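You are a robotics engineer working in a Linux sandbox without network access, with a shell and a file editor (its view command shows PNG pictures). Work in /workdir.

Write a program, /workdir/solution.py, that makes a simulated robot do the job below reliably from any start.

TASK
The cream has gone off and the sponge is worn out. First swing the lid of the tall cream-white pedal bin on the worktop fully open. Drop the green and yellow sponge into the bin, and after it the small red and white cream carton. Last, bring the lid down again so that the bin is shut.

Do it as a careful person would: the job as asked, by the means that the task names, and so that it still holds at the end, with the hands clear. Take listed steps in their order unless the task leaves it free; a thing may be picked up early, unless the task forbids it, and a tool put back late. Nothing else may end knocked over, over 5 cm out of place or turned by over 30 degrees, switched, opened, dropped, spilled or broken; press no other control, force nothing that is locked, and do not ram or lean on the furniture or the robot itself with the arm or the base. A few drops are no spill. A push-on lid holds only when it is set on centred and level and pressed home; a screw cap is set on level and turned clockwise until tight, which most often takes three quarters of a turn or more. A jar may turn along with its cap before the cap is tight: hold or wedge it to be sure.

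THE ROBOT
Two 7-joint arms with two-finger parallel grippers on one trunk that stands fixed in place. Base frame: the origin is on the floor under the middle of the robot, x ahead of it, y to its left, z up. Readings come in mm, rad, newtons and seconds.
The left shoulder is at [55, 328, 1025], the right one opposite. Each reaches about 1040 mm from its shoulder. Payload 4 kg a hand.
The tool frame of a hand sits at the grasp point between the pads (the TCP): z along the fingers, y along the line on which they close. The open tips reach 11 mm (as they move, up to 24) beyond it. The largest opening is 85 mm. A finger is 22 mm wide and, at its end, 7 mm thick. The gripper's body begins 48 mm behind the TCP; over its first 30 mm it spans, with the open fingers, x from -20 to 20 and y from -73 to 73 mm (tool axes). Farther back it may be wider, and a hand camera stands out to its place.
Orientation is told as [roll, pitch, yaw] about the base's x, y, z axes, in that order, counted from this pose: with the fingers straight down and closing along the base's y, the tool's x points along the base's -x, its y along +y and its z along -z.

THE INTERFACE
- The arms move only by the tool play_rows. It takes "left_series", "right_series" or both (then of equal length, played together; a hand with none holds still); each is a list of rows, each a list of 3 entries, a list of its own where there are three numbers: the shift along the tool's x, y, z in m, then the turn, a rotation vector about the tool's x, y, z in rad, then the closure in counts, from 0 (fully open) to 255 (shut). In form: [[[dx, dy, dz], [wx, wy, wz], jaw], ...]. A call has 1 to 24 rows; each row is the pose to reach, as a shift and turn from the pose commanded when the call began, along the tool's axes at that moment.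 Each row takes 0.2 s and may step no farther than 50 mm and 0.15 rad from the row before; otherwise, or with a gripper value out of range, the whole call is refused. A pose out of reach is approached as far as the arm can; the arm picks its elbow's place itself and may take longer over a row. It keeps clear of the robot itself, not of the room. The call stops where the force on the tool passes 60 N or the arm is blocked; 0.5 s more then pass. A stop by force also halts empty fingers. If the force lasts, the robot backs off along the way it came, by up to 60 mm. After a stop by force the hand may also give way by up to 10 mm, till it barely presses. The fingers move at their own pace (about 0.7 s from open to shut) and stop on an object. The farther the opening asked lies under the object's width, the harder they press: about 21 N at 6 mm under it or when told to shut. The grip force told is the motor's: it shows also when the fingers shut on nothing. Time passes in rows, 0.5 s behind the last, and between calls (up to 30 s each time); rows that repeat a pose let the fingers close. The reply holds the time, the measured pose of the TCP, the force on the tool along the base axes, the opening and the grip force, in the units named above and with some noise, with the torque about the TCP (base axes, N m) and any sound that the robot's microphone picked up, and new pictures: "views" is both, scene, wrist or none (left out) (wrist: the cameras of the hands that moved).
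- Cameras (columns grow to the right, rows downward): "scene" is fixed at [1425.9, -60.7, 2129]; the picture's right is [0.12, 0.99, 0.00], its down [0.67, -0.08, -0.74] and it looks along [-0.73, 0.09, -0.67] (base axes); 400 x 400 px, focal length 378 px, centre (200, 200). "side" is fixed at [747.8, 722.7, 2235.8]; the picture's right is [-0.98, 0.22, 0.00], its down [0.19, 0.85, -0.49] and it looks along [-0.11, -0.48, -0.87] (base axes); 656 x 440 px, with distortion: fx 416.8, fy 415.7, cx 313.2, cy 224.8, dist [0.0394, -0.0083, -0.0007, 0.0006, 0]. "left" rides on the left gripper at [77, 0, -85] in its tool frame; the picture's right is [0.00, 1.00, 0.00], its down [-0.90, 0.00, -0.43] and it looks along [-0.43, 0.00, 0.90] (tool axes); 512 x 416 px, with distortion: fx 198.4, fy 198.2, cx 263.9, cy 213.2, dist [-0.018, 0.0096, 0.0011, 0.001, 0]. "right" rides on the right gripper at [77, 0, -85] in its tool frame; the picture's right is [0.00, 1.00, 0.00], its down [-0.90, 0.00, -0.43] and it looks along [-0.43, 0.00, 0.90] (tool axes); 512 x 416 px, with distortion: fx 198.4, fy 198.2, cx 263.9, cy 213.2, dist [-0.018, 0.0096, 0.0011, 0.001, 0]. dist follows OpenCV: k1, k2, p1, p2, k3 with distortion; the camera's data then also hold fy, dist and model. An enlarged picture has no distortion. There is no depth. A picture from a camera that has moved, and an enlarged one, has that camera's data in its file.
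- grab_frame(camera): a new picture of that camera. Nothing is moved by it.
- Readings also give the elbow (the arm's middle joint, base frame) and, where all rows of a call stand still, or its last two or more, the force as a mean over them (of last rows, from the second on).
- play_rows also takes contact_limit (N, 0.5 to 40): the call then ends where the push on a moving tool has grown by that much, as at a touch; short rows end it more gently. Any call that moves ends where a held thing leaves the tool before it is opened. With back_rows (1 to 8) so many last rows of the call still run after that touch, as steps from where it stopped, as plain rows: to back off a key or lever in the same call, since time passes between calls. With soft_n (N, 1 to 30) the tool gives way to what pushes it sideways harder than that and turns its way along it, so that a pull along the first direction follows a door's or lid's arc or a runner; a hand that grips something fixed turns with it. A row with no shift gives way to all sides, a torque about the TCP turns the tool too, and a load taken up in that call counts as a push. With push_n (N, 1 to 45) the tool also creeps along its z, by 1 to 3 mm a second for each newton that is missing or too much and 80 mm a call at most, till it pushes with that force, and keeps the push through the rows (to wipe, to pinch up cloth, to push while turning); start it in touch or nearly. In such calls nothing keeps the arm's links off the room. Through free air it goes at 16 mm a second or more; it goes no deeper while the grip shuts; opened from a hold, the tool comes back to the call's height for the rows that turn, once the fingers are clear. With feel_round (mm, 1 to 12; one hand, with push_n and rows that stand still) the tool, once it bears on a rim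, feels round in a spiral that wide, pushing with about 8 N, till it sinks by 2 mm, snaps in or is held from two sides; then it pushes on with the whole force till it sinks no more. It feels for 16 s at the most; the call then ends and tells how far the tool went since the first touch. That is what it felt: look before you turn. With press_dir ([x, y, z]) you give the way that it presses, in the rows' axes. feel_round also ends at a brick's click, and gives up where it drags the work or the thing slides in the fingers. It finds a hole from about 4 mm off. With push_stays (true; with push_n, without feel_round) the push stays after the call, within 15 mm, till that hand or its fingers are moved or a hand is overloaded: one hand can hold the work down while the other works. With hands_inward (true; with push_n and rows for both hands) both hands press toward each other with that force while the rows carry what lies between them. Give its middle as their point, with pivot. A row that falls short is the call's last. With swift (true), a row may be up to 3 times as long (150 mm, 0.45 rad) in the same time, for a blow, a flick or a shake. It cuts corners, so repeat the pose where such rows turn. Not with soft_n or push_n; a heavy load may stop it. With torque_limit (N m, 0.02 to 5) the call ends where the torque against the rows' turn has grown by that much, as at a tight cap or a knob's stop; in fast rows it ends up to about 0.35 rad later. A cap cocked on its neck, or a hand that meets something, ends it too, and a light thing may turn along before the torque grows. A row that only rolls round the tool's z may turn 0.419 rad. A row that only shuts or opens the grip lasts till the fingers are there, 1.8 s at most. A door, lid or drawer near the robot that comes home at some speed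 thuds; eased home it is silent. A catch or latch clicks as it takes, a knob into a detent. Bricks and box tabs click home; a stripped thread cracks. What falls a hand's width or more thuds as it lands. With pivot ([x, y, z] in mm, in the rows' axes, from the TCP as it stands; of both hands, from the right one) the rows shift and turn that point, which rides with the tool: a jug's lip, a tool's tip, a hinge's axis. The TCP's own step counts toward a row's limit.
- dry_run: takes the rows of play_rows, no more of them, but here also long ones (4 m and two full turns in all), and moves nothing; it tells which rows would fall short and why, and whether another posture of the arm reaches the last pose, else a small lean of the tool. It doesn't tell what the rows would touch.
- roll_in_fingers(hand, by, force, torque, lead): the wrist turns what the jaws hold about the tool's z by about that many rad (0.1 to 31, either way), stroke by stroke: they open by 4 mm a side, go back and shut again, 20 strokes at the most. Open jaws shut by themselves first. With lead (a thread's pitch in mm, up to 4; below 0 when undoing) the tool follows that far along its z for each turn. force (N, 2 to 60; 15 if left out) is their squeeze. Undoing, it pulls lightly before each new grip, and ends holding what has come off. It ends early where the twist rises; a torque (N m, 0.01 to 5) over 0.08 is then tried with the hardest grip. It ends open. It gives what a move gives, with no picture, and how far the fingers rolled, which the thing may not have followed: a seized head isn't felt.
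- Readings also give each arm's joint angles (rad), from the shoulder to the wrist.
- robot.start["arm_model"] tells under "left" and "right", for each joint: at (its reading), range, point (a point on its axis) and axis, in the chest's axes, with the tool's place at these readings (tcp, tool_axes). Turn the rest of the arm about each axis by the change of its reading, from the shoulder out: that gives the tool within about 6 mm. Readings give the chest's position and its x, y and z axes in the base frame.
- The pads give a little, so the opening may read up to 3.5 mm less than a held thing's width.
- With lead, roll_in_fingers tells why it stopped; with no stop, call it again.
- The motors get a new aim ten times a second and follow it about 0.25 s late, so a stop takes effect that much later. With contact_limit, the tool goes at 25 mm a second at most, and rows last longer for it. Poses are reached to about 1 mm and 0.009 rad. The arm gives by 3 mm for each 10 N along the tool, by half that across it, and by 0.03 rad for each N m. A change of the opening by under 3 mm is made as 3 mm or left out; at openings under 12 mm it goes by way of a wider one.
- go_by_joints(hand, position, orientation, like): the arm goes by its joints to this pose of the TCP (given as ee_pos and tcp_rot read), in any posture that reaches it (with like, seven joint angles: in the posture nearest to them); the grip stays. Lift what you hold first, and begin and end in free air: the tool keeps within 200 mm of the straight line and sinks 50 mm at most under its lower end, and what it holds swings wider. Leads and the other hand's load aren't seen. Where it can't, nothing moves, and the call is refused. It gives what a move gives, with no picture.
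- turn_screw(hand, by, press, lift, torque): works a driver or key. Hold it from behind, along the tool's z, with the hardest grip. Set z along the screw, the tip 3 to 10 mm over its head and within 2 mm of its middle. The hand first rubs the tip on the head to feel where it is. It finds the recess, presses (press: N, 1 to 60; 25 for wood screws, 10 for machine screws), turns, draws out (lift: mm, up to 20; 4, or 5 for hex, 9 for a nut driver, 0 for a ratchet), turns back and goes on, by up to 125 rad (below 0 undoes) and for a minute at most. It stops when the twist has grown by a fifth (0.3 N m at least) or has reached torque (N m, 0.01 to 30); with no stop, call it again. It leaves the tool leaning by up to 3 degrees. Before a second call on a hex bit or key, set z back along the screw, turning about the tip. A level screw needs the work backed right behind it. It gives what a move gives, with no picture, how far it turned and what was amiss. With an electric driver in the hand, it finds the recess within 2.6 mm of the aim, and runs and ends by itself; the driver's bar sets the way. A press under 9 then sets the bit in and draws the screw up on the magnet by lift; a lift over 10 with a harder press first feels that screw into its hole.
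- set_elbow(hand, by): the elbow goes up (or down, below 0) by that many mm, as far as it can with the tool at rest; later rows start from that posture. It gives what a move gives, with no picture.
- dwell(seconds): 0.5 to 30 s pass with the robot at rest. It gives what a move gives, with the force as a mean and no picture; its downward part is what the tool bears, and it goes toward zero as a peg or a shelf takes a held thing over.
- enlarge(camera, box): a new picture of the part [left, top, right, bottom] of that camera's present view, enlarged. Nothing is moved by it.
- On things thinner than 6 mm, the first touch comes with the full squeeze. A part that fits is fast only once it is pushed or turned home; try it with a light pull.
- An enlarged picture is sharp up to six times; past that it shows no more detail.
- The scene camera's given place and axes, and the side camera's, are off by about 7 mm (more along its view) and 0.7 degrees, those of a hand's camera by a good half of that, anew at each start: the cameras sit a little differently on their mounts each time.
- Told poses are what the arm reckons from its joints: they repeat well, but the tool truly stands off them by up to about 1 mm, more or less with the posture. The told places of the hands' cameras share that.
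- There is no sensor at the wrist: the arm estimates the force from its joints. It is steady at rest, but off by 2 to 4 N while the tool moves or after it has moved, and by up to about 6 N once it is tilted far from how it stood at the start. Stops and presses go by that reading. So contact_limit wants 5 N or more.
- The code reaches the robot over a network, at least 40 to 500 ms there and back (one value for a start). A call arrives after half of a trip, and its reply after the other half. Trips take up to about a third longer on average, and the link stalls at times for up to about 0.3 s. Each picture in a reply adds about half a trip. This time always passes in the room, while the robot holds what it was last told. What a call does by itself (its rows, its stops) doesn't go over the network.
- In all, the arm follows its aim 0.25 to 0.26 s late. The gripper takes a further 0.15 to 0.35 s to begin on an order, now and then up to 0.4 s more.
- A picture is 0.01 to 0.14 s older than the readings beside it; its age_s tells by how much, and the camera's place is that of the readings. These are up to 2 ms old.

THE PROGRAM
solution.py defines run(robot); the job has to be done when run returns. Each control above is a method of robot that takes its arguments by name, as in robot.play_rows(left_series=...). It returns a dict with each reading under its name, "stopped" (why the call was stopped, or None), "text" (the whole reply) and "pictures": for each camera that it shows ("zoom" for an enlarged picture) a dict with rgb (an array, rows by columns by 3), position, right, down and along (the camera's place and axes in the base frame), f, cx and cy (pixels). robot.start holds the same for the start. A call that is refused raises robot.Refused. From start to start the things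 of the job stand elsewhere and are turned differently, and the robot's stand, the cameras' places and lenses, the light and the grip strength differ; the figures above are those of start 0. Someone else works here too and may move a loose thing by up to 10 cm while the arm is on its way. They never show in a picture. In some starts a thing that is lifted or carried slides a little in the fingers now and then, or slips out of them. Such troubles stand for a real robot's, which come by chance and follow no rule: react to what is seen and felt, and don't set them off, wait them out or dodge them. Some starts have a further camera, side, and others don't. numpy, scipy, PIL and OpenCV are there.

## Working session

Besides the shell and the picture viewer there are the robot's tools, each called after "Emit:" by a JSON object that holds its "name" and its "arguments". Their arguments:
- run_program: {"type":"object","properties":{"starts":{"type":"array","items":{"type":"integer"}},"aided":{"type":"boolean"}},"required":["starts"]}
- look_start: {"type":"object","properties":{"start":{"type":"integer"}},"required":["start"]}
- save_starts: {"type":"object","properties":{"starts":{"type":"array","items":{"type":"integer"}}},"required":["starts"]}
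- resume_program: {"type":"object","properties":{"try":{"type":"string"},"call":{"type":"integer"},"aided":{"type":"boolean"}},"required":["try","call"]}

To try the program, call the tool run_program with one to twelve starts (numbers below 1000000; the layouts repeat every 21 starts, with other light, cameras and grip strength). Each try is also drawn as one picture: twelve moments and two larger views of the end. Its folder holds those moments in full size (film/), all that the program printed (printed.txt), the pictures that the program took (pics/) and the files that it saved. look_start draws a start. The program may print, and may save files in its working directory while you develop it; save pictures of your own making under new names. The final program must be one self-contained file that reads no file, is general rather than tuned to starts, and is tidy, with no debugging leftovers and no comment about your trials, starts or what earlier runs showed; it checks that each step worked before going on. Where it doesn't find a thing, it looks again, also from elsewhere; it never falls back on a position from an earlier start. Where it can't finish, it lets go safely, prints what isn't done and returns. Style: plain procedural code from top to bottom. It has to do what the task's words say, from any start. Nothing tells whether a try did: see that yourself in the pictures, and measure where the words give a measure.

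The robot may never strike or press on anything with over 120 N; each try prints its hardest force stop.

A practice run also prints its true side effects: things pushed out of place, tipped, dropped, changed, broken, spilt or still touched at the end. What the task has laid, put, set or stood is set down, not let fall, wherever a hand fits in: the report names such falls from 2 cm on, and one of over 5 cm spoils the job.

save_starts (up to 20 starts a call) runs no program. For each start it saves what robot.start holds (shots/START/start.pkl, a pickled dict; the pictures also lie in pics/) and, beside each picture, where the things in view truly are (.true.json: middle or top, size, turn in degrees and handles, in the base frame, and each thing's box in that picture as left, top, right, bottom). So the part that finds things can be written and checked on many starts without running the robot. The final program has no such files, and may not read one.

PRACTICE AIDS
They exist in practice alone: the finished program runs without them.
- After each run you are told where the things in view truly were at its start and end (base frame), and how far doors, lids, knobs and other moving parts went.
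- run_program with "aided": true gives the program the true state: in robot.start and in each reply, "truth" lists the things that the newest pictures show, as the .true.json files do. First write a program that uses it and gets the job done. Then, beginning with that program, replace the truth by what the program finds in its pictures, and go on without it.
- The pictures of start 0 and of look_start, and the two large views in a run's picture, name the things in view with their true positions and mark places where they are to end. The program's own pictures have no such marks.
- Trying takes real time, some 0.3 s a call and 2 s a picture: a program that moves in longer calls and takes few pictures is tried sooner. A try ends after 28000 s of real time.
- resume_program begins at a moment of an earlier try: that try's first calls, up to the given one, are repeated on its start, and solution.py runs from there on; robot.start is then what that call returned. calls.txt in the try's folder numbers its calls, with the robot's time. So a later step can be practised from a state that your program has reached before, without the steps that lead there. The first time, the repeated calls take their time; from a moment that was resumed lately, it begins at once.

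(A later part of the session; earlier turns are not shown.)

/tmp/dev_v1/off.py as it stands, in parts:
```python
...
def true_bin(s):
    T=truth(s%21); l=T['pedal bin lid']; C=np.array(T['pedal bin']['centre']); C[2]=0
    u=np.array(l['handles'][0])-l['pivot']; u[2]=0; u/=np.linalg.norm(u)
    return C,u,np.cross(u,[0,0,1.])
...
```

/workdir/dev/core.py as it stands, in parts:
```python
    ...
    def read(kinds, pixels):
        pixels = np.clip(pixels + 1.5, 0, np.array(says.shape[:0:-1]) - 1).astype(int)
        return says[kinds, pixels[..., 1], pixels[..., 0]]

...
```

Emit:
{"name": "run_program", "arguments": {"starts": [168,169,170,171,172,173,174,175,176,177,178,179]}}

```text
start 168: the program ran to its end; ended at 267 s after 116 calls; force stops 0; side effects: none; picture: runs/029_start168/film.png
truly, at the start (base frame, mm): pedal bin lid middle [777.0, 37.0, 1263.0], turned to -0.0 degrees (shut 0.0, open 94.0); sponge middle [663.0, 557.0, 916.0]; pedal bin middle [777.0, 38.0, 1072.0], turned 6.0 degrees; single cream carton middle [682.0, -447.0, 966.0], turned 4.0 degrees; lid middle [682.0, -447.0, 1031.0], turned 4.0 degrees
truly, at the end (base frame, mm): pedal bin lid middle [777.0, 37.0, 1263.0], turned to -0.0 degrees (shut 0.0, open 94.0); sponge middle [744.0, -33.0, 971.0]; pedal bin middle [777.0, 38.0, 1072.0], turned 6.0 degrees; single cream carton middle [695.0, 25.0, 994.0], turned 178.0 degrees
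truly, parts that move: pedal bin lid turns from 0 (shut) to 94 (open) degrees: -0 at the start, -0 to 94 on the way, -0 at the end; pedal turns from 0 (shut) to 6 (open) degrees: -0 at the start, -0 to -0 on the way, -0 at the end; top left drawer unit drawer slides from 0 (shut) to 475 (open) mm: 0 at the start, 0 to 0 on the way, 0 at the end; second left drawer unit drawer slides from 0 (shut) to 475 (open) mm: 0 at the start, 0 to 0 on the way, 0 at the end; hob power key slides from 0 (shut) to 2 (open) mm: -0 at the start, -0 to -0 on the way, -0 at the end; back left ring key slides from 0 (shut) to 2 (open) mm: -0 at the start, -0 to -0 on the way, -0 at the end; front left ring key slides from 0 (shut) to 2 (open) mm: -0 at the start, -0 to -0 on the way, -0 at the end; middle ring key slides from 0 (shut) to 2 (open) mm: -0 at the start, -0 to -0 on the way, -0 at the end
The job is done.

start 169: the program ran to its end; ended at 247 s after 115 calls; force stops 0; side effects: none; picture: runs/029_start169/film.png
truly, at the start (base frame, mm): pedal bin lid middle [709.0, -145.0, 1263.0], turned to -0.0 degrees (shut 0.0, open 94.0); sponge middle [439.0, 258.0, 916.0]; pedal bin middle [710.0, -145.0, 1072.0], turned -94.0 degrees; single cream carton middle [414.0, -497.0, 966.0], turned -7.0 degrees; lid middle [414.0, -497.0, 1031.0], turned -7.0 degrees; pedal middle [560.0, -135.0, 939.0], turned to -0.0 degrees (shut 0.0, open 6.0); top left drawer unit drawer middle [627.0, 330.0, 779.0], slid to 0.0 (shut 0.0, open 475.0); teaspoon middle [675.0, 120.0, 907.0], turned -96.0 degrees; medium steel bowl middle [771.0, -432.0, 952.0], turned -90.0 degrees
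truly, at the end (base frame, mm): pedal bin lid middle [709.0, -145.0, 1263.0], turned to -0.0 degrees (shut 0.0, open 94.0); sponge middle [656.0, -108.0, 940.0]; pedal bin middle [710.0, -145.0, 1072.0], turned -94.0 degrees; single cream carton middle [699.0, -205.0, 952.0], turned -95.0 degrees
truly, parts that move: pedal bin lid turns from 0 (shut) to 94 (open) degrees: -0 at the start, -0 to 94 on the way, -0 at the end; pedal turns from 0 (shut) to 6 (open) degrees: -0 at the start, -0 to -0 on the way, -0 at the end; top left drawer unit drawer slides from 0 (shut) to 475 (open) mm: 0 at the start, 0 to 0 on the way, 0 at the end; back left ring key slides from 0 (shut) to 2 (open) mm: -0 at the start, -0 to -0 on the way, -0 at the end; front left ring key slides from 0 (shut) to 2 (open) mm: -0 at the start, -0 to -0 on the way, -0 at the end; hob power key slides from 0 (shut) to 2 (open) mm: -0 at the start, -0 to -0 on the way, -0 at the end; middle ring key slides from 0 (shut) to 2 (open) mm: -0 at the start, -0 to -0 on the way, -0 at the end; right ring key slides from 0 (shut) to 2 (open) mm: -0 at the start, -0 to -0 on the way, -0 at the end
The job is done.

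start 170: the program ran to its end; ended at 239 s after 116 calls; force stops 0; side effects: none; picture: runs/029_start170/film.png
truly, at the start (base frame, mm): pedal bin lid middle [602.0, -27.0, 1263.0], turned to -0.0 degrees (shut 0.0, open 94.0); sponge middle [576.0, 290.0, 916.0]; pedal bin middle [602.0, -28.0, 1072.0], turned -179.0 degrees; single cream carton middle [547.0, -307.0, 966.0], turned 153.0 degrees; lid middle [547.0, -307.0, 1031.0], turned 153.0 degrees; pedal middle [600.0, 122.0, 939.0], turned to -0.0 degrees (shut 0.0, open 6.0)
truly, at the end (base frame, mm): pedal bin lid middle [602.0, -27.0, 1263.0], turned to -0.0 degrees (shut 0.0, open 94.0); sponge middle [582.0, -16.0, 940.0]; pedal bin middle [602.0, -28.0, 1072.0], turned -179.0 degrees; single cream carton middle [665.0, -81.0, 994.0], turned -11.0 degrees
truly, parts that move: pedal bin lid turns from 0 (shut) to 94 (open) degrees: -0 at the start, -0 to 94 on the way, -0 at the end; pedal turns from 0 (shut) to 6 (open) degrees: -0 at the start, -0 to -0 on the way, -0 at the end; top left drawer unit drawer slides from 0 (shut) to 475 (open) mm: 0 at the start, 0 to 0 on the way, 0 at the end; back left ring key slides from 0 (shut) to 2 (open) mm: -0 at the start, -0 to -0 on the way, -0 at the end; hob power key slides from 0 (shut) to 2 (open) mm: -0 at the start, -0 to -0 on the way, -0 at the end; front left ring key slides from 0 (shut) to 2 (open) mm: -0 at the start, -0 to -0 on the way, -0 at the end; second left drawer unit drawer slides from 0 (shut) to 475 (open) mm: 0 at the start, 0 to 0 on the way, 0 at the end; middle ring key slides from 0 (shut) to 2 (open) mm: -0 at the start, -0 to -0 on the way, -0 at the end
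The job is done.

start 171: the program ran to its end; ended at 261 s after 134 calls; force stops 0; side effects: none; picture: runs/029_start171/film.png
truly, at the start (base frame, mm): pedal bin lid middle [466.0, 516.0, 1263.0], turned to -0.0 degrees (shut 0.0, open 94.0); sponge middle [122.0, 757.0, 916.0]; pedal bin middle [465.0, 516.0, 1072.0], turned 50.0 degrees; single cream carton middle [750.0, 286.0, 966.0], turned -55.0 degrees; pedal middle [579.0, 419.0, 939.0], turned to -0.0 degrees (shut 0.0, open 6.0); lid middle [750.0, 286.0, 1031.0], turned -55.0 degrees
truly, at the end (base frame, mm): pedal bin lid middle [466.0, 515.0, 1263.0], turned to -0.0 degrees (shut 0.0, open 94.0); sponge middle [496.0, 572.0, 940.0]; pedal bin middle [465.0, 516.0, 1072.0], turned 50.0 degrees; single cream carton middle [499.0, 470.0, 952.0], turned 153.0 degrees
truly, parts that move: pedal bin lid turns from 0 (shut) to 94 (open) degrees: -0 at the start, -0 to 94 on the way, -0 at the end; pedal turns from 0 (shut) to 6 (open) degrees: -0 at the start, -0 to -0 on the way, -0 at the end; top left drawer unit drawer slides from 0 (shut) to 475 (open) mm: 0 at the start, 0 to 0 on the way, 0 at the end; hob power key slides from 0 (shut) to 2 (open) mm: -0 at the start, -0 to -0 on the way, -0 at the end; back left ring key slides from 0 (shut) to 2 (open) mm: -0 at the start, -0 to -0 on the way, -0 at the end; front left ring key slides from 0 (shut) to 2 (open) mm: -0 at the start, -0 to -0 on the way, -0 at the end; second left drawer unit drawer slides from 0 (shut) to 475 (open) mm: 0 at the start, 0 to 0 on the way, 0 at the end; middle ring key slides from 0 (shut) to 2 (open) mm: -0 at the start, -0 to -0 on the way, -0 at the end
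The job is done.

start 172: the program ran to its end; ended at 217 s after 115 calls; force stops 0; side effects: none; picture: runs/029_start172/film.png
truly, at the start (base frame, mm): pedal bin lid middle [688.0, 24.0, 1263.0], turned to -0.0 degrees (shut 0.0, open 94.0); sponge middle [593.0, 315.0, 916.0]; pedal bin middle [688.0, 25.0, 1072.0], turned -2.0 degrees; single cream carton middle [502.0, -435.0, 966.0], turned 22.0 degrees; lid middle [502.0, -435.0, 1031.0], turned 21.0 degrees; pedal middle [683.0, -125.0, 939.0], turned to -0.0 degrees (shut 0.0, open 6.0); teaspoon middle [725.0, 270.0, 907.0], turned -96.0 degrees
truly, at the end (base frame, mm): pedal bin lid middle [688.0, 24.0, 1263.0], turned to -0.0 degrees (shut 0.0, open 94.0); sponge middle [692.0, -22.0, 956.0]; pedal bin middle [688.0, 25.0, 1072.0], turned -2.0 degrees; single cream carton middle [653.0, 51.0, 952.0], turned 164.0 degrees
truly, parts that move: pedal bin lid turns from 0 (shut) to 94 (open) degrees: -0 at the start, -0 to 94 on the way, -0 at the end; pedal turns from 0 (shut) to 6 (open) degrees: -0 at the start, -0 to -0 on the way, -0 at the end; top left drawer unit drawer slides from 0 (shut) to 475 (open) mm: 0 at the start, 0 to 0 on the way, 0 at the end; right ring key slides from 0 (shut) to 2 (open) mm: -0 at the start, -0 to -0 on the way, -0 at the end; middle ring key slides from 0 (shut) to 2 (open) mm: -0 at the start, -0 to -0 on the way, -0 at the end; front left ring key slides from 0 (shut) to 2 (open) mm: -0 at the start, -0 to -0 on the way, -0 at the end; hob minus key slides from 0 (shut) to 2 (open) mm: -0 at the start, -0 to -0 on the way, -0 at the end; back left ring key slides from 0 (shut) to 2 (open) mm: -0 at the start, -0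 to -0 on the way, -0 at the end
The job is done.

start 173: the program ran to its end; ended at 210 s after 108 calls; force stops 0; side effects: none; picture: runs/029_start173/film.png
truly, at the start (base frame, mm): pedal bin lid middle [681.0, 25.0, 1263.0], turned to -0.0 degrees (shut 0.0, open 94.0); sponge middle [646.0, 305.0, 916.0]; pedal bin middle [681.0, 24.0, 1072.0], turned -179.0 degrees; single cream carton middle [610.0, -329.0, 966.0], turned -75.0 degrees; lid middle [610.0, -329.0, 1031.0], turned -75.0 degrees; pedal middle [679.0, 174.0, 939.0], turned to -0.0 degrees (shut 0.0, open 6.0)
truly, at the end (base frame, mm): pedal bin lid middle [681.0, 25.0, 1263.0], turned to -0.0 degrees (shut 0.0, open 94.0); sponge middle [689.0, -9.0, 940.0]; pedal bin middle [681.0, 24.0, 1072.0], turned -179.0 degrees; single cream carton middle [651.0, 73.0, 952.0], turned -68.0 degrees
truly, parts that move: pedal bin lid turns from 0 (shut) to 94 (open) degrees: -0 at the start, -0 to 94 on the way, -0 at the end; pedal turns from 0 (shut) to 6 (open) degrees: -0 at the start, -0 to -0 on the way, -0 at the end; top left drawer unit drawer slides from 0 (shut) to 475 (open) mm: 0 at the start, 0 to 0 on the way, 0 at the end; second left drawer unit drawer slides from 0 (shut) to 475 (open) mm: 0 at the start, 0 to 0 on the way, 0 at the end
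The job is done.

start 174: the program ran to its end; ended at 223 s after 112 calls; force stops 0; side effects: none; picture: runs/029_start174/film.png
truly, at the start (base frame, mm): pedal bin lid middle [657.0, 60.0, 1263.0], turned to -0.0 degrees (shut 0.0, open 94.0); sponge middle [700.0, 576.0, 916.0]; pedal bin middle [657.0, 59.0, 1072.0], turned -170.0 degrees; single cream carton middle [683.0, -244.0, 966.0], turned -97.0 degrees; lid middle [683.0, -244.0, 1031.0], turned -97.0 degrees; pedal middle [630.0, 207.0, 939.0], turned to -0.0 degrees (shut 0.0, open 6.0)
truly, at the end (base frame, mm): pedal bin lid middle [656.0, 60.0, 1263.0], turned to -0.0 degrees (shut 0.0, open 94.0); sponge middle [719.0, 91.0, 957.0]; pedal bin middle [657.0, 59.0, 1072.0], turned -170.0 degrees; single cream carton middle [624.0, 58.0, 952.0], turned -92.0 degrees
truly, parts that move: pedal bin lid turns from 0 (shut) to 94 (open) degrees: -0 at the start, -0 to 94 on the way, -0 at the end; pedal turns from 0 (shut) to 6 (open) degrees: -0 at the start, -0 to -0 on the way, -0 at the end; top left drawer unit drawer slides from 0 (shut) to 475 (open) mm: 0 at the start, 0 to 0 on the way, 0 at the end; hob power key slides from 0 (shut) to 2 (open) mm: -0 at the start, -0 to -0 on the way, -0 at the end; back left ring key slides from 0 (shut) to 2 (open) mm: -0 at the start, -0 to -0 on the way, -0 at the end; front left ring key slides from 0 (shut) to 2 (open) mm: -0 at the start, -0 to -0 on the way, -0 at the end; middle ring key slides from 0 (shut) to 2 (open) mm: -0 at the start, -0 to -0 on the way, -0 at the end; right ring key slides from 0 (shut) to 2 (open) mm: -0 at the start, -0 to -0 on the way, -0 at the end
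The job is done.

start 175: the program ran to its end; ended at 271 s after 140 calls; force stops 0; side effects: none; picture: runs/029_start175/film.png
truly, at the start (base frame, mm): pedal bin lid middle [725.0, 63.0, 1263.0], turned to -0.0 degrees (shut 0.0, open 94.0); sponge middle [648.0, 508.0, 916.0]; pedal bin middle [725.0, 62.0, 1072.0], turned 171.0 degrees; single cream carton middle [531.0, -271.0, 966.0], turned -6.0 degrees; lid middle [531.0, -271.0, 1031.0], turned -6.0 degrees; pedal middle [748.0, 210.0, 939.0], turned to -0.0 degrees (shut 0.0, open 6.0)
truly, at the end (base frame, mm): pedal bin lid middle [725.0, 63.0, 1263.0], turned to -0.0 degrees (shut 0.0, open 94.0); sponge middle [783.0, 52.0, 940.0]; pedal bin middle [725.0, 62.0, 1072.0], turned 171.0 degrees; single cream carton middle [644.0, 67.0, 994.0], turned 171.0 degrees
truly, parts that move: pedal bin lid turns from 0 (shut) to 94 (open) degrees: -0 at the start, -0 to 94 on the way, -0 at the end; pedal turns from 0 (shut) to 6 (open) degrees: -0 at the start, -0 to -0 on the way, -0 at the end; hob minus key slides from 0 (shut) to 2 (open) mm: -0 at the start, -0 to -0 on the way, -0 at the end; right ring key slides from 0 (shut) to 2 (open) mm: -0 at the start, -0 to -0 on the way, -0 at the end; hob plus key slides from 0 (shut) to 2 (open) mm: -0 at the start, -0 to -0 on the way, -0 at the end; middle ring key slides from 0 (shut) to 2 (open) mm: -0 at the start, -0 to -0 on the way, -0 at the end; front left ring key slides from 0 (shut) to 2 (open) mm: -0 at the start, -0 to -0 on the way, -0 at the end; back left ring key slides from 0 (shut) to 2 (open) mm: -0 at the start, -0 to -0 on the way, -0 at the end
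The job is done.

start 176: the program ran to its end; ended at 384 s after 178 calls; force stops 0; side effects: none; picture: runs/029_start176/film.png
truly, at the start (base frame, mm): pedal bin lid middle [495.0, 561.0, 1263.0], turned to -0.0 degrees (shut 0.0, open 94.0); sponge middle [130.0, 554.0, 916.0]; pedal bin middle [496.0, 562.0, 1072.0], turned -43.0 degrees; single cream carton middle [704.0, 101.0, 966.0], turned 79.0 degrees; teaspoon middle [286.0, 739.0, 907.0], turned -51.0 degrees; wooden spoon middle [297.0, 820.0, 908.0], turned -41.0 degrees; pedal middle [393.0, 453.0, 939.0], turned to -0.0 degrees (shut 0.0, open 6.0); right ring key middle [402.0, 890.0, 903.0], slid to -0.0 (shut 0.0, open 2.0); middle ring key middle [374.0, 919.0, 903.0], slid to -0.0 (shut 0.0, open 2.0); hob minus key middle [445.0, 848.0, 903.0], slid to -0.0 (shut 0.0, open 2.0); front left ring key middle [346.0, 947.0, 903.0], slid to -0.0 (shut 0.0, open 2.0); hob plus key middle [473.0, 820.0, 903.0], slid to -0.0 (shut 0.0, open 2.0); back left ring key middle [317.0, 975.0, 903.0], slid to -0.0 (shut 0.0, open 2.0); hob power key middle [275.0, 1018.0, 903.0], slid to -0.0 (shut 0.0, open 2.0)
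truly, at the end (base frame, mm): pedal bin lid middle [494.0, 561.0, 1263.0], turned to -0.0 degrees (shut 0.0, open 94.0); sponge middle [493.0, 607.0, 940.0]; pedal bin middle [495.0, 562.0, 1072.0], turned -43.0 degrees; single cream carton middle [473.0, 502.0, 952.0], turned 171.0 degrees; pedal middle [392.0, 452.0, 939.0], turned to -0.0 degrees (shut 0.0, open 6.0); lid middle [410.0, 516.0, 951.0], turned 171.0 degrees
truly, parts that move: pedal bin lid turns from 0 (shut) to 94 (open) degrees: -0 at the start, -0 to 94 on the way, -0 at the end; pedal turns from 0 (shut) to 6 (open) degrees: -0 at the start, -0 to -0 on the way, -0 at the end; right ring key slides from 0 (shut) to 2 (open) mm: -0 at the start, -0 to -0 on the way, -0 at the end; middle ring key slides from 0 (shut) to 2 (open) mm: -0 at the start, -0 to -0 on the way, -0 at the end; hob minus key slides from 0 (shut) to 2 (open) mm: -0 at the start, -0 to -0 on the way, -0 at the end; front left ring key slides from 0 (shut) to 2 (open) mm: -0 at the start, -0 to -0 on the way, -0 at the end; hob plus key slides from 0 (shut) to 2 (open) mm: -0 at the start, -0 to -0 on the way, -0 at the end; back left ring key slides from 0 (shut) to 2 (open) mm: -0 at the start, -0 to -0 on the way, -0 at the end
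The job is done.

start 177: the program ran to its end; ended at 264 s after 131 calls; force stops 0; side effects: none; picture: runs/029_start177/film.png
truly, at the start (base frame, mm): pedal bin lid middle [572.0, -472.0, 1263.0], turned to -0.0 degrees (shut 0.0, open 94.0); sponge middle [768.0, -147.0, 916.0]; pedal bin middle [573.0, -472.0, 1072.0], turned -129.0 degrees; single cream carton middle [296.0, -536.0, 966.0], turned -132.0 degrees; lid middle [296.0, -536.0, 1031.0], turned -132.0 degrees; medium steel bowl middle [452.0, -780.0, 952.0], turned -135.0 degrees; vanilla batter middle [450.0, -784.0, 916.0]; pedal middle [457.0, -377.0, 939.0], turned to -0.0 degrees (shut 0.0, open 6.0)
truly, at the end (base frame, mm): pedal bin lid middle [572.0, -472.0, 1263.0], turned to -0.0 degrees (shut 0.0, open 94.0); sponge middle [542.0, -417.0, 940.0]; pedal bin middle [573.0, -472.0, 1072.0], turned -130.0 degrees; single cream carton middle [538.0, -498.0, 952.0], turned -94.0 degrees; pedal middle [457.0, -377.0, 939.0], turned to -0.0 degrees (shut 0.0, open 6.0); lid middle [474.0, -494.0, 951.0], turned -94.0 degrees
truly, parts that move: pedal bin lid turns from 0 (shut) to 94 (open) degrees: -0 at the start, -0 to 94 on the way, -0 at the end; pedal turns from 0 (shut) to 6 (open) degrees: -0 at the start, -0 to -0 on the way, -0 at the end; top left drawer unit drawer slides from 0 (shut) to 475 (open) mm: 0 at the start, 0 to 0 on the way, 0 at the end; front left ring key slides from 0 (shut) to 2 (open) mm: -0 at the start, -0 to -0 on the way, -0 at the end; middle ring key slides from 0 (shut) to 2 (open) mm: -0 at the start, -0 to -0 on the way, -0 at the end; back left ring key slides from 0 (shut) to 2 (open) mm: -0 at the start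, -0 to -0 on the way, -0 at the end; right ring key slides from 0 (shut) to 2 (open) mm: -0 at the start, -0 to -0 on the way, -0 at the end; hob power key slides from 0 (shut) to 2 (open) mm: -0 at the start, -0 to -0 on the way, -0 at the end
The job is done.

start 178: the program ran to its end; ended at 247 s after 118 calls; force stops 0; side effects: none; picture: runs/029_start178/film.png
truly, at the start (base frame, mm): pedal bin lid middle [650.0, 41.0, 1263.0], turned to -0.0 degrees (shut 0.0, open 94.0); sponge middle [603.0, 375.0, 916.0]; pedal bin middle [650.0, 40.0, 1072.0], turned -180.0 degrees; single cream carton middle [466.0, -102.0, 966.0], turned 167.0 degrees; lid middle [466.0, -102.0, 1031.0], turned 167.0 degrees; pedal middle [650.0, 190.0, 939.0], turned to -0.0 degrees (shut 0.0, open 6.0); teaspoon middle [725.0, 320.0, 907.0], turned -96.0 degrees
truly, at the end (base frame, mm): pedal bin lid middle [649.0, 41.0, 1263.0], turned to -0.0 degrees (shut 0.0, open 94.0); sponge middle [716.0, 42.0, 957.0]; pedal bin middle [649.0, 40.0, 1072.0], turned -180.0 degrees; single cream carton middle [606.0, 30.0, 952.0], turned 1.0 degrees
truly, parts that move: pedal bin lid turns from 0 (shut) to 94 (open) degrees: -0 at the start, -0 to 94 on the way, -0 at the end; pedal turns from 0 (shut) to 6 (open) degrees: -0 at the start, -0 to -0 on the way, -0 at the end; top left drawer unit drawer slides from 0 (shut) to 475 (open) mm: 0 at the start, 0 to 0 on the way, 0 at the end; middle ring key slides from 0 (shut) to 2 (open) mm: -0 at the start, -0 to -0 on the way, -0 at the end; front left ring key slides from 0 (shut) to 2 (open) mm: -0 at the start, -0 to -0 on the way, -0 at the end; right ring key slides from 0 (shut) to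 2 (open) mm: -0 at the start, -0 to -0 on the way, -0 at the end; back left ring key slides from 0 (shut) to 2 (open) mm: -0 at the start, -0 to -0 on the way, -0 at the end; hob minus key slides from 0 (shut) to 2 (open) mm: -0 at the start, -0 to -0 on the way, -0 at the end
The job is done.

start 179: the program ran to its end; ended at 220 s after 105 calls; force stops 0; side effects: none; picture: runs/029_start179/film.png
truly, at the start (base frame, mm): pedal bin lid middle [630.0, 60.0, 1263.0], turned to -0.0 degrees (shut 0.0, open 94.0); sponge middle [557.0, 394.0, 916.0]; pedal bin middle [630.0, 61.0, 1072.0], turned 2.0 degrees; single cream carton middle [593.0, -366.0, 966.0], turned 132.0 degrees; lid middle [593.0, -366.0, 1031.0], turned 132.0 degrees; pedal middle [636.0, -89.0, 939.0], turned to -0.0 degrees (shut 0.0, open 6.0)
truly, at the end (base frame, mm): pedal bin lid middle [630.0, 60.0, 1263.0], turned to -0.0 degrees (shut 0.0, open 94.0); sponge middle [687.0, 81.0, 940.0]; pedal bin middle [630.0, 61.0, 1072.0], turned 2.0 degrees; single cream carton middle [611.0, 101.0, 952.0], turned 165.0 degrees
truly, parts that move: pedal bin lid turns from 0 (shut) to 94 (open) degrees: -0 at the start, -0 to 94 on the way, -0 at the end; pedal turns from 0 (shut) to 6 (open) degrees: -0 at the start, -0 to -0 on the way, -0 at the end; top left drawer unit drawer slides from 0 (shut) to 475 (open) mm: 0 at the start, 0 to 0 on the way, 0 at the end; middle ring key slides from 0 (shut) to 2 (open) mm: -0 at the start, -0 to -0 on the way, -0 at the end; second left drawer unit drawer slides from 0 (shut) to 475 (open) mm: 0 at the start, 0 to 0 on the way, 0 at the end; front left ring key slides from 0 (shut) to 2 (open) mm: -0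 at the start, -0 to -0 on the way, -0 at the end; right ring key slides from 0 (shut) to 2 (open) mm: -0 at the start, -0 to -0 on the way, -0 at the end; back left ring key slides from 0 (shut) to 2 (open) mm: -0 at the start, -0 to -0 on the way, -0 at the end
The job is done.
```

```bash
cd /workdir/dev && cat seq.py; python3 seq.py '029_*'; head -5 ../runs/029_start176/calls.txt | cut -c1-200
```

```text
import sys,glob
C={'play_rows':'p','grab_frame':'g','go_by_joints':'j','enlarge':'E'}
for d in sorted(glob.glob('/workdir/runs/'+sys.argv[1])):
    print(d.split('/')[-1][4:],''.join(C[l.split()[3]] for l in open(d+'/calls.txt') if l.strip()))
start168 ppggggpjjjjgEjjpjjjjgEjjppjjpggggpppppggggppjggggjjgpgpppppggggpgEpjjggggpgpgpppppggggpgEjjjgEjjpjpggggpppppggggppjj
start169 ppggggpjjjjgEjjpjjjgEjjjpjpjjpggggpppppggggppjjggggjgpgpppppggggpgEjpgEpggggpgpgpppppggggpgEppjjpggggpppppggggppjj
start170 ppggggpjjjjgEjjpjjjjgEjppjjjjjpggggpppppggggppjjggggjgpgppppggggpgEpggggpgpgpppppggggpgEpjjppjjpggggpppppggggpjppjjp
start171 ppggggjjjpgEjjpjjpgEjppjjggggpppppggggppjppjjgEjjjjjjppgEpggggjjjpgpgpppppggggpgEpjjjpggggpjjjpgpgppppggggpgEpjjpppjpggggpppppggggppjp
start172 ppggggpjjjjgEjjpjjjjgEppjjpggggpppppggggppjggggjgpgpppppggggpgEpjjpjgEjggggpgpgppppggggpgEppgEppjpggggpppppggggppjj
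start173 ppggggpjjjjgEjjpjjjjgEpppjjjjpggggpppppggggppjjggggjjgpgppppggggpgEjggggpgpgppppggggpgEpjjpjpggggpppppggggpp
start174 ppggggpjjjjgEppjjjjgEjjpjjpggggpppppggggppjggggjjgpgpppppggggpgEjggggjpgpgpppppggggpgEpjjppjpggggpppppggggpjppjj
start175 ppggggpjjjjgEjjpjjjjgEjjpjjpggggpppppggggppjggggjgpgppppggggpgEpggggjgpgpppppggggpgEpjjppgEpggggggggggggpgppgppgpjgjpgppjjpggggpppppggggppjj
start176 ppggggjjjgEjjjpjjgEppjjpjppjjpggggppjjjjgEjpgEppjpjjppppppggggppjjjggggpgpgppppggggpgEpggggjgpgppppggggpgEppgEpggggpgpjgjjjgjjpgpggggjgpjgjjjgjjjpgpjpgppjjjpggggpppppggggppjjj
start177 ppggggjjgEjjpjjjgEppjjpjppppjpjjpjjjpggggpppppggggppjjggggpjjgpgppppggggpgEjggggpgpgppppggggpgEppjppppjpjjjpggggpppppggggppjjj
start178 ppggggpjjjjgEppjjjjgEjjppjjjjjpggggpppppggggppjjggggjgpgppppggggpgEpggggppgpgppppggggpgpjjjpjgEjpjpggggpppppggggpjppjj
start179 ppggggpjjjjgEjpjjjgEjjjpjjpggggpppppggggpjpggggpgpgpppppggggpgEpjggggjgpgppppggggpgEppjpggggpppppggggppjj
1 2.8 s play_rows
2 5.5 s play_rows
3 5.7 s grab_frame
4 5.9 s grab_frame
5 6.2 s grab_frame
```

View /workdir/runs/029_start176/film.png

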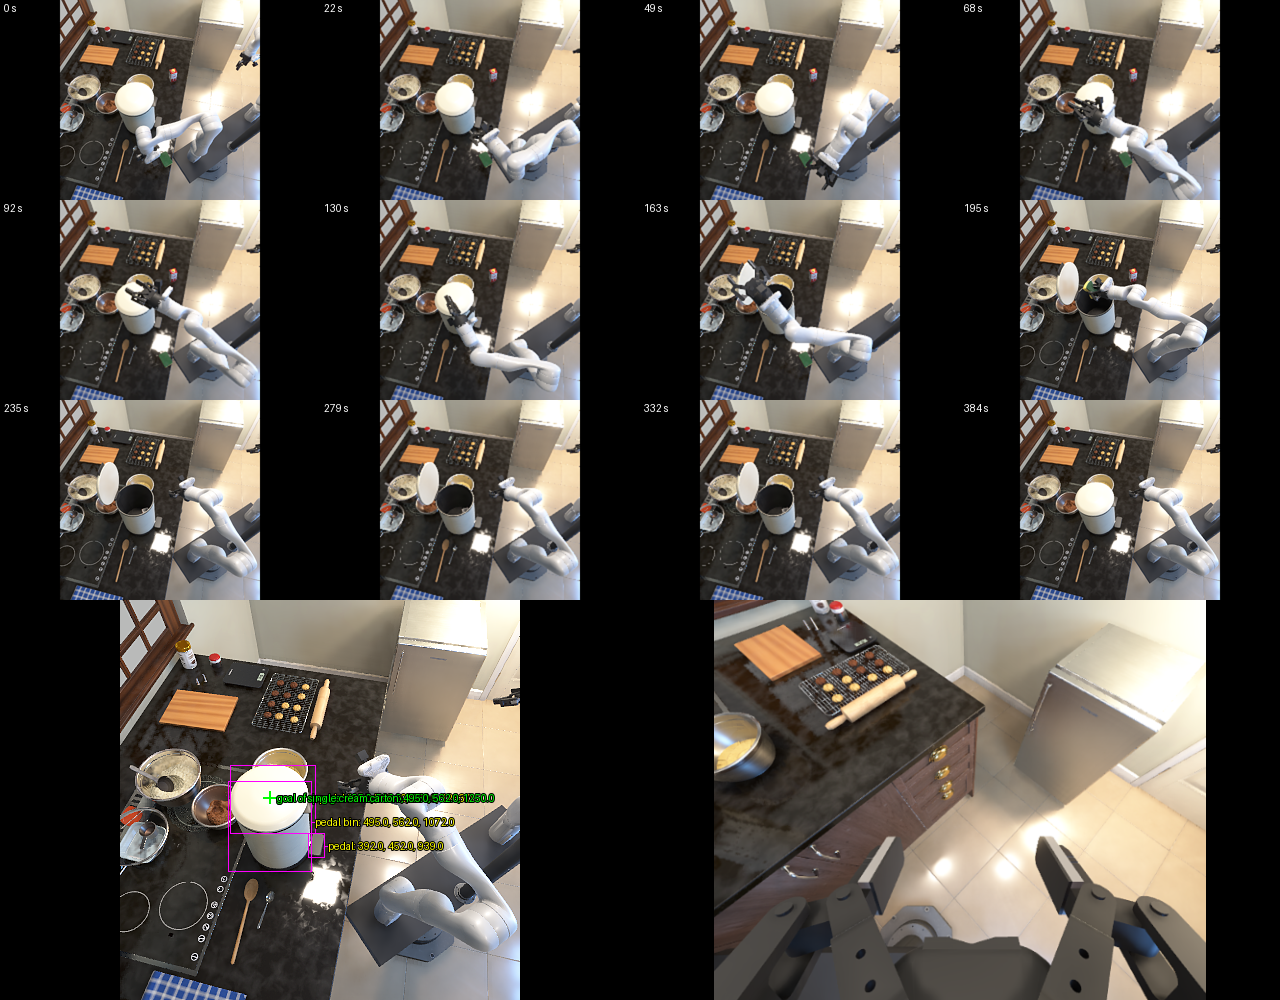

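```bash
cd /workdir/runs && ls 029_start175/pics | grep -v json | tr '\n' ' '; echo; ls 029_start176/pics | grep -v json | tr '\n' ' '; echo; grep -n enlarge 029_start175/calls.txt 029_start176/calls.txt; cat ../dev/z6.py
```

```text
000_left.png 000_right.png 000_scene.png 000_side.png 004_scene.png 005_right.png 006_left.png 007_side.png 016_left.png 017_zoom.png 028_right.png 029_zoom.png 039_scene.png 040_right.png 041_left.png 042_side.png 051_scene.png 052_right.png 053_left.png 054_side.png 059_scene.png 060_right.png 061_left.png 062_side.png 065_left.png 067_left.png 074_scene.png 075_right.png 076_left.png 077_side.png 079_left.png 080_zoom.png 083_scene.png 084_right.png 085_left.png 086_side.png 089_right.png 091_right.png 099_scene.png 100_right.png 101_left.png 102_side.png 104_right.png 105_zoom.png 112_left.png 113_zoom.png 115_scene.png 116_right.png 117_left.png 118_side.png 119_scene.png 120_right.png 121_left.png 122_side.png 123_scene.png 124_right.png 125_left.png 126_side.png 128_right.png 132_left.png 135_left.png 139_right.png 142_left.png 149_scene.png 150_right.png 151_left.png 152_side.png 159_scene.png 160_right.png 161_left.png 162_side.png 
000_left.png 000_right.png 000_scene.png 000_side.png 004_scene.png 005_right.png 006_left.png 007_side.png 013_left.png 014_zoom.png 024_right.png 025_zoom.png 044_scene.png 045_right.png 046_left.png 047_side.png 057_left.png 058_zoom.png 062_right.png 063_zoom.png 081_scene.png 082_right.png 083_left.png 084_side.png 091_scene.png 092_right.png 093_left.png 094_side.png 096_left.png 099_left.png 105_scene.png 106_right.png 107_left.png 108_side.png 110_left.png 111_zoom.png 113_scene.png 114_right.png 115_left.png 116_side.png 118_left.png 120_left.png 126_scene.png 127_right.png 128_left.png 129_side.png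 131_left.png 132_zoom.png 135_left.png 136_zoom.png 138_scene.png 139_right.png 140_left.png 141_side.png 143_right.png 147_left.png 152_left.png 156_left.png 159_scene.png 160_right.png 161_left.png 162_side.png 164_right.png 168_left.png 172_right.png 178_left.png 182_left.png 190_scene.png 191_right.png 192_left.png 193_side.png 200_scene.png 201_right.png 202_left.png 203_side.png 
029_start175/calls.txt:13:13 30.4 s enlarge
029_start175/calls.txt:22:22 53.3 s enlarge
029_start175/calls.txt:63:63 132.4 s enlarge
029_start175/calls.txt:84:84 167.1 s enlarge
029_start175/calls.txt:91:91 179.4 s enlarge
029_start176/calls.txt:11:11 22.9 s enlarge
029_start176/calls.txt:19:19 44.1 s enlarge
029_start176/calls.txt:42:42 99.8 s enlarge
029_start176/calls.txt:46:46 109.6 s enlarge
029_start176/calls.txt:86:86 199.1 s enlarge
029_start176/calls.txt:106:106 228.4 s enlarge
029_start176/calls.txt:110:110 233.2 s enlarge
import sys,collections
import off
exec(open('core.py').read()); exec(open('aid.py').read()); DEBUG={}
def view_of(s):
    for h in HANDS:
        q=np.array(s['q'][h]); p,R=pose_of(h,q)
        NOW.update({h+'_ee_pos':p,h+'_tcp_rot':Rotation.from_matrix(R@TOOL_DOWN).as_euler('xyz'),h+'_joint angles':q,h+'_gripper_width':s['w'][h]})
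    MOUNT[s['cam']]=np.array(s['mount'])
    return make_view(s['cam'],off.loadpic(s['file']))
def groups(pat,tag):
    import glob,os
    for r in sorted(glob.glob('/workdir/runs/'+pat)):
        if not os.path.exists(r+'/shots.json'): continue
        try: S=off.shots(r)
        except AssertionError: continue
        if not S or 'q' not in S[0]: continue
        load_arms(off.start(S[0]['start']%21)); g=[]
        for s in S+[{'tag':''}]:
            if s['tag'].endswith(tag) and (tag!='survey_bin' or len(g)<4): g.append(s)
            elif g: yield g; g=[s] if s['tag'].endswith(tag) else []
if __name__=='__main__':
    c=collections.Counter()
    for tag in ('measure_lid','survey_bin'):
        for g in groups('0*',tag): c[tag,g[0]['run'][:3],round(g[-1]['T']['pedal bin lid']['now']/10)*10 if 'pedal bin lid' in g[-1]['T'] else None,len(g)]+=1
    print(sorted(c.items(),key=str))
```

```bash
cd /workdir/runs && python3 - <<'E'
from PIL import Image
fs=['029_start175/pics/080_zoom.png','029_start175/pics/104_right.png','029_start175/pics/105_zoom.png','029_start175/pics/113_zoom.png','029_start176/pics/111_zoom.png','029_start176/pics/131_left.png','029_start176/pics/132_zoom.png','029_start176/pics/136_zoom.png']
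W=Image.new('RGB',(1600,800))
for k,f in enumerate(fs):
    im=Image.open(f).convert('RGB'); im.thumbnail((400,400)); W.paste(im,((k%4)*400,(k//4)*400))
W.save('/tmp/a.png')
E
```

```text
(no output)
```

View /tmp/a.png

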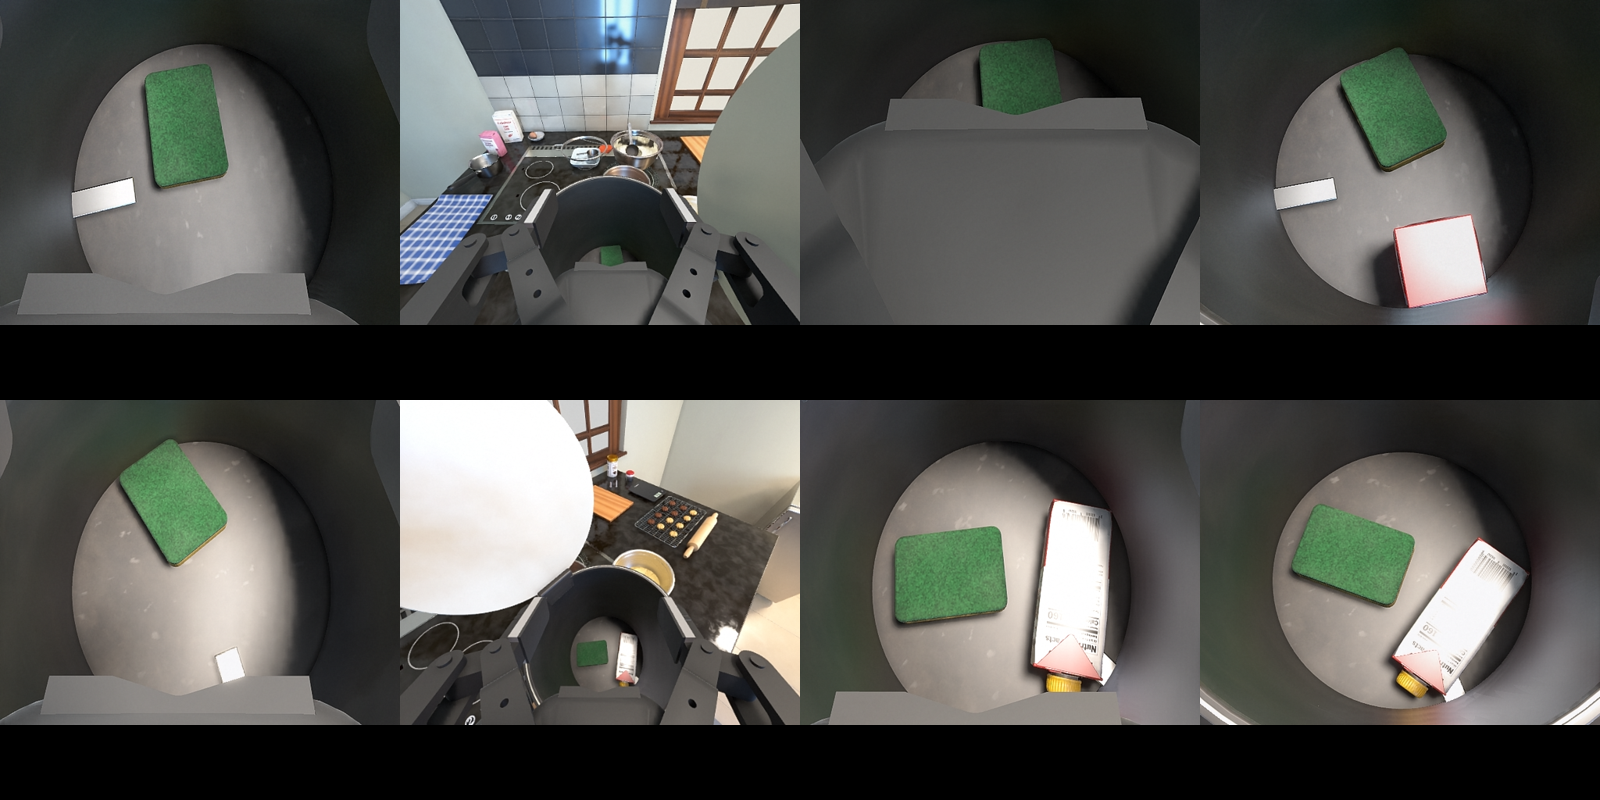

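```bash
cd /workdir/dev && cat off.py && cat ../runs/029_start176/pics/132_zoom.json && ls ../shots | head -50 | tr '\n' ' '
```

```text
import json,pickle,glob,os
import numpy as np, cv2
def loadpic(f):
    c=json.load(open(f[:-4]+'.json'))
    c={k:(np.array(v) if isinstance(v,list) else v) for k,v in c.items()}
    c['rgb']=cv2.imread(f)[:,:,::-1].copy(); return c
def truth(s):
    T={}
    for f in glob.glob(f'/workdir/shots/{s}/pics/*.true.json'):
        for t in json.load(open(f))['things']: T[t['name']]=t
    return T
def start(s): return pickle.load(open(f'/workdir/shots/{s}/start.pkl','rb'))
def true_bin(s):
    T=truth(s%21); l=T['pedal bin lid']; C=np.array(T['pedal bin']['centre']); C[2]=0
    u=np.array(l['handles'][0])-l['pivot']; u[2]=0; u/=np.linalg.norm(u)
    return C,u,np.cross(u,[0,0,1.])
def rect(c,C,u,a,z,ur,ar,s=4):
    U,A=np.meshgrid(np.arange(ur[0],ur[1],1/s),np.arange(ar[0],ar[1],1/s),indexing='ij')
    P=C+U[...,None]*u+A[...,None]*a+[0,0,z]
    d=P-c['position']; zz=d@c['along']
    x=c['cx']+c['f']*(d@c['right'])/zz; y=c['cy']+c.get('fy',c['f'])*(d@c['down'])/zz
    im=cv2.remap(c['rgb'][:,:,::-1].copy(),x.astype('f4'),y.astype('f4'),cv2.INTER_LINEAR)
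    for k in range(ur[0],ur[1],10):
        yy=int((k-ur[0])*s); cv2.line(im,(0,yy),(im.shape[1],yy),(0,255,0),1); cv2.putText(im,str(k),(0,yy-2),0,.4,(0,0,255))
    for k in range(ar[0],ar[1],10):
        xx=int((k-ar[0])*s); cv2.line(im,(xx,0),(xx,im.shape[0]),(0,255,0),1); cv2.putText(im,str(k),(xx+2,12),0,.4,(0,0,255))
    return im
def shots(run):
    S=json.load(open(run+'/shots.json'))
    F=[f for f in sorted(glob.glob(run+'/pics/*.png')) if not os.path.basename(f).startswith('000_')]
    assert len(F)>=len(S),(run,len(F),len(S))
    for s,f in zip(S,F): s['file']=f; s['start']=int(run.split('start')[-1]); s['run']=os.path.basename(run)
    return S
def allshots(pat='/workdir/runs/0*'):
    return [shots(r) for r in sorted(glob.glob(pat)) if os.path.exists(r+'/shots.json')]
{"position": [436.9, 564.6, 1496.6], "right": [-0.0421, -0.9991, -0.0019], "down": [-0.8208, 0.0357, -0.5701], "along": [0.5697, -0.0225, -0.8215], "f": 704.8, "cx": 256.2, "cy": -173.7, "age_s": 0.039}0 1 10 11 12 13 14 15 16 17 18 19 2 20 21 22 23 24 25 26 27 28 29 3 30 31 32 33 34 35 36 37 38 39 4 5 6 7 8 9 
```

```bash
cd /workdir/dev && cat > ib.py <<'E'
import off,glob,os,json,pickle
import numpy as np, cv2
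from PIL import Image,ImageDraw
exec(open('core.py').read())
BIN={s:off.true_bin(s)[0] for s in range(21)}
items=[]
for r in sorted(glob.glob('/workdir/runs/0*')):
    s=int(r.split('start')[-1].split('_')[0]) if 'start' in r else None
    if s is None: continue
    for f in sorted(glob.glob(r+'/pics/*_zoom.png')):
        c=json.load(open(f[:-4]+'.json')); p=np.array(c['position'])
        if np.linalg.norm((p-BIN[s%21])[:2])<175 and p[2]>1300:
            items.append((f,s))
print(len(items))
pickle.dump(items,open('/tmp/ib.pkl','wb'))
for pg in range(0,len(items),120):
    W=Image.new('RGB',(15*120,8*110)); d=ImageDraw.Draw(W)
    for k,(f,s) in enumerate(items[pg:pg+120]):
        im=Image.open(f).convert('RGB'); im.thumbnail((120,110)); W.paste(im,((k%15)*120,(k//15)*110)); d.text(((k%15)*120,(k//15)*110),str(pg+k),fill=(0,255,255))
    W.save(f'/tmp/ib{pg//120}.png')
E
python3 ib.py
```

```text
217
```

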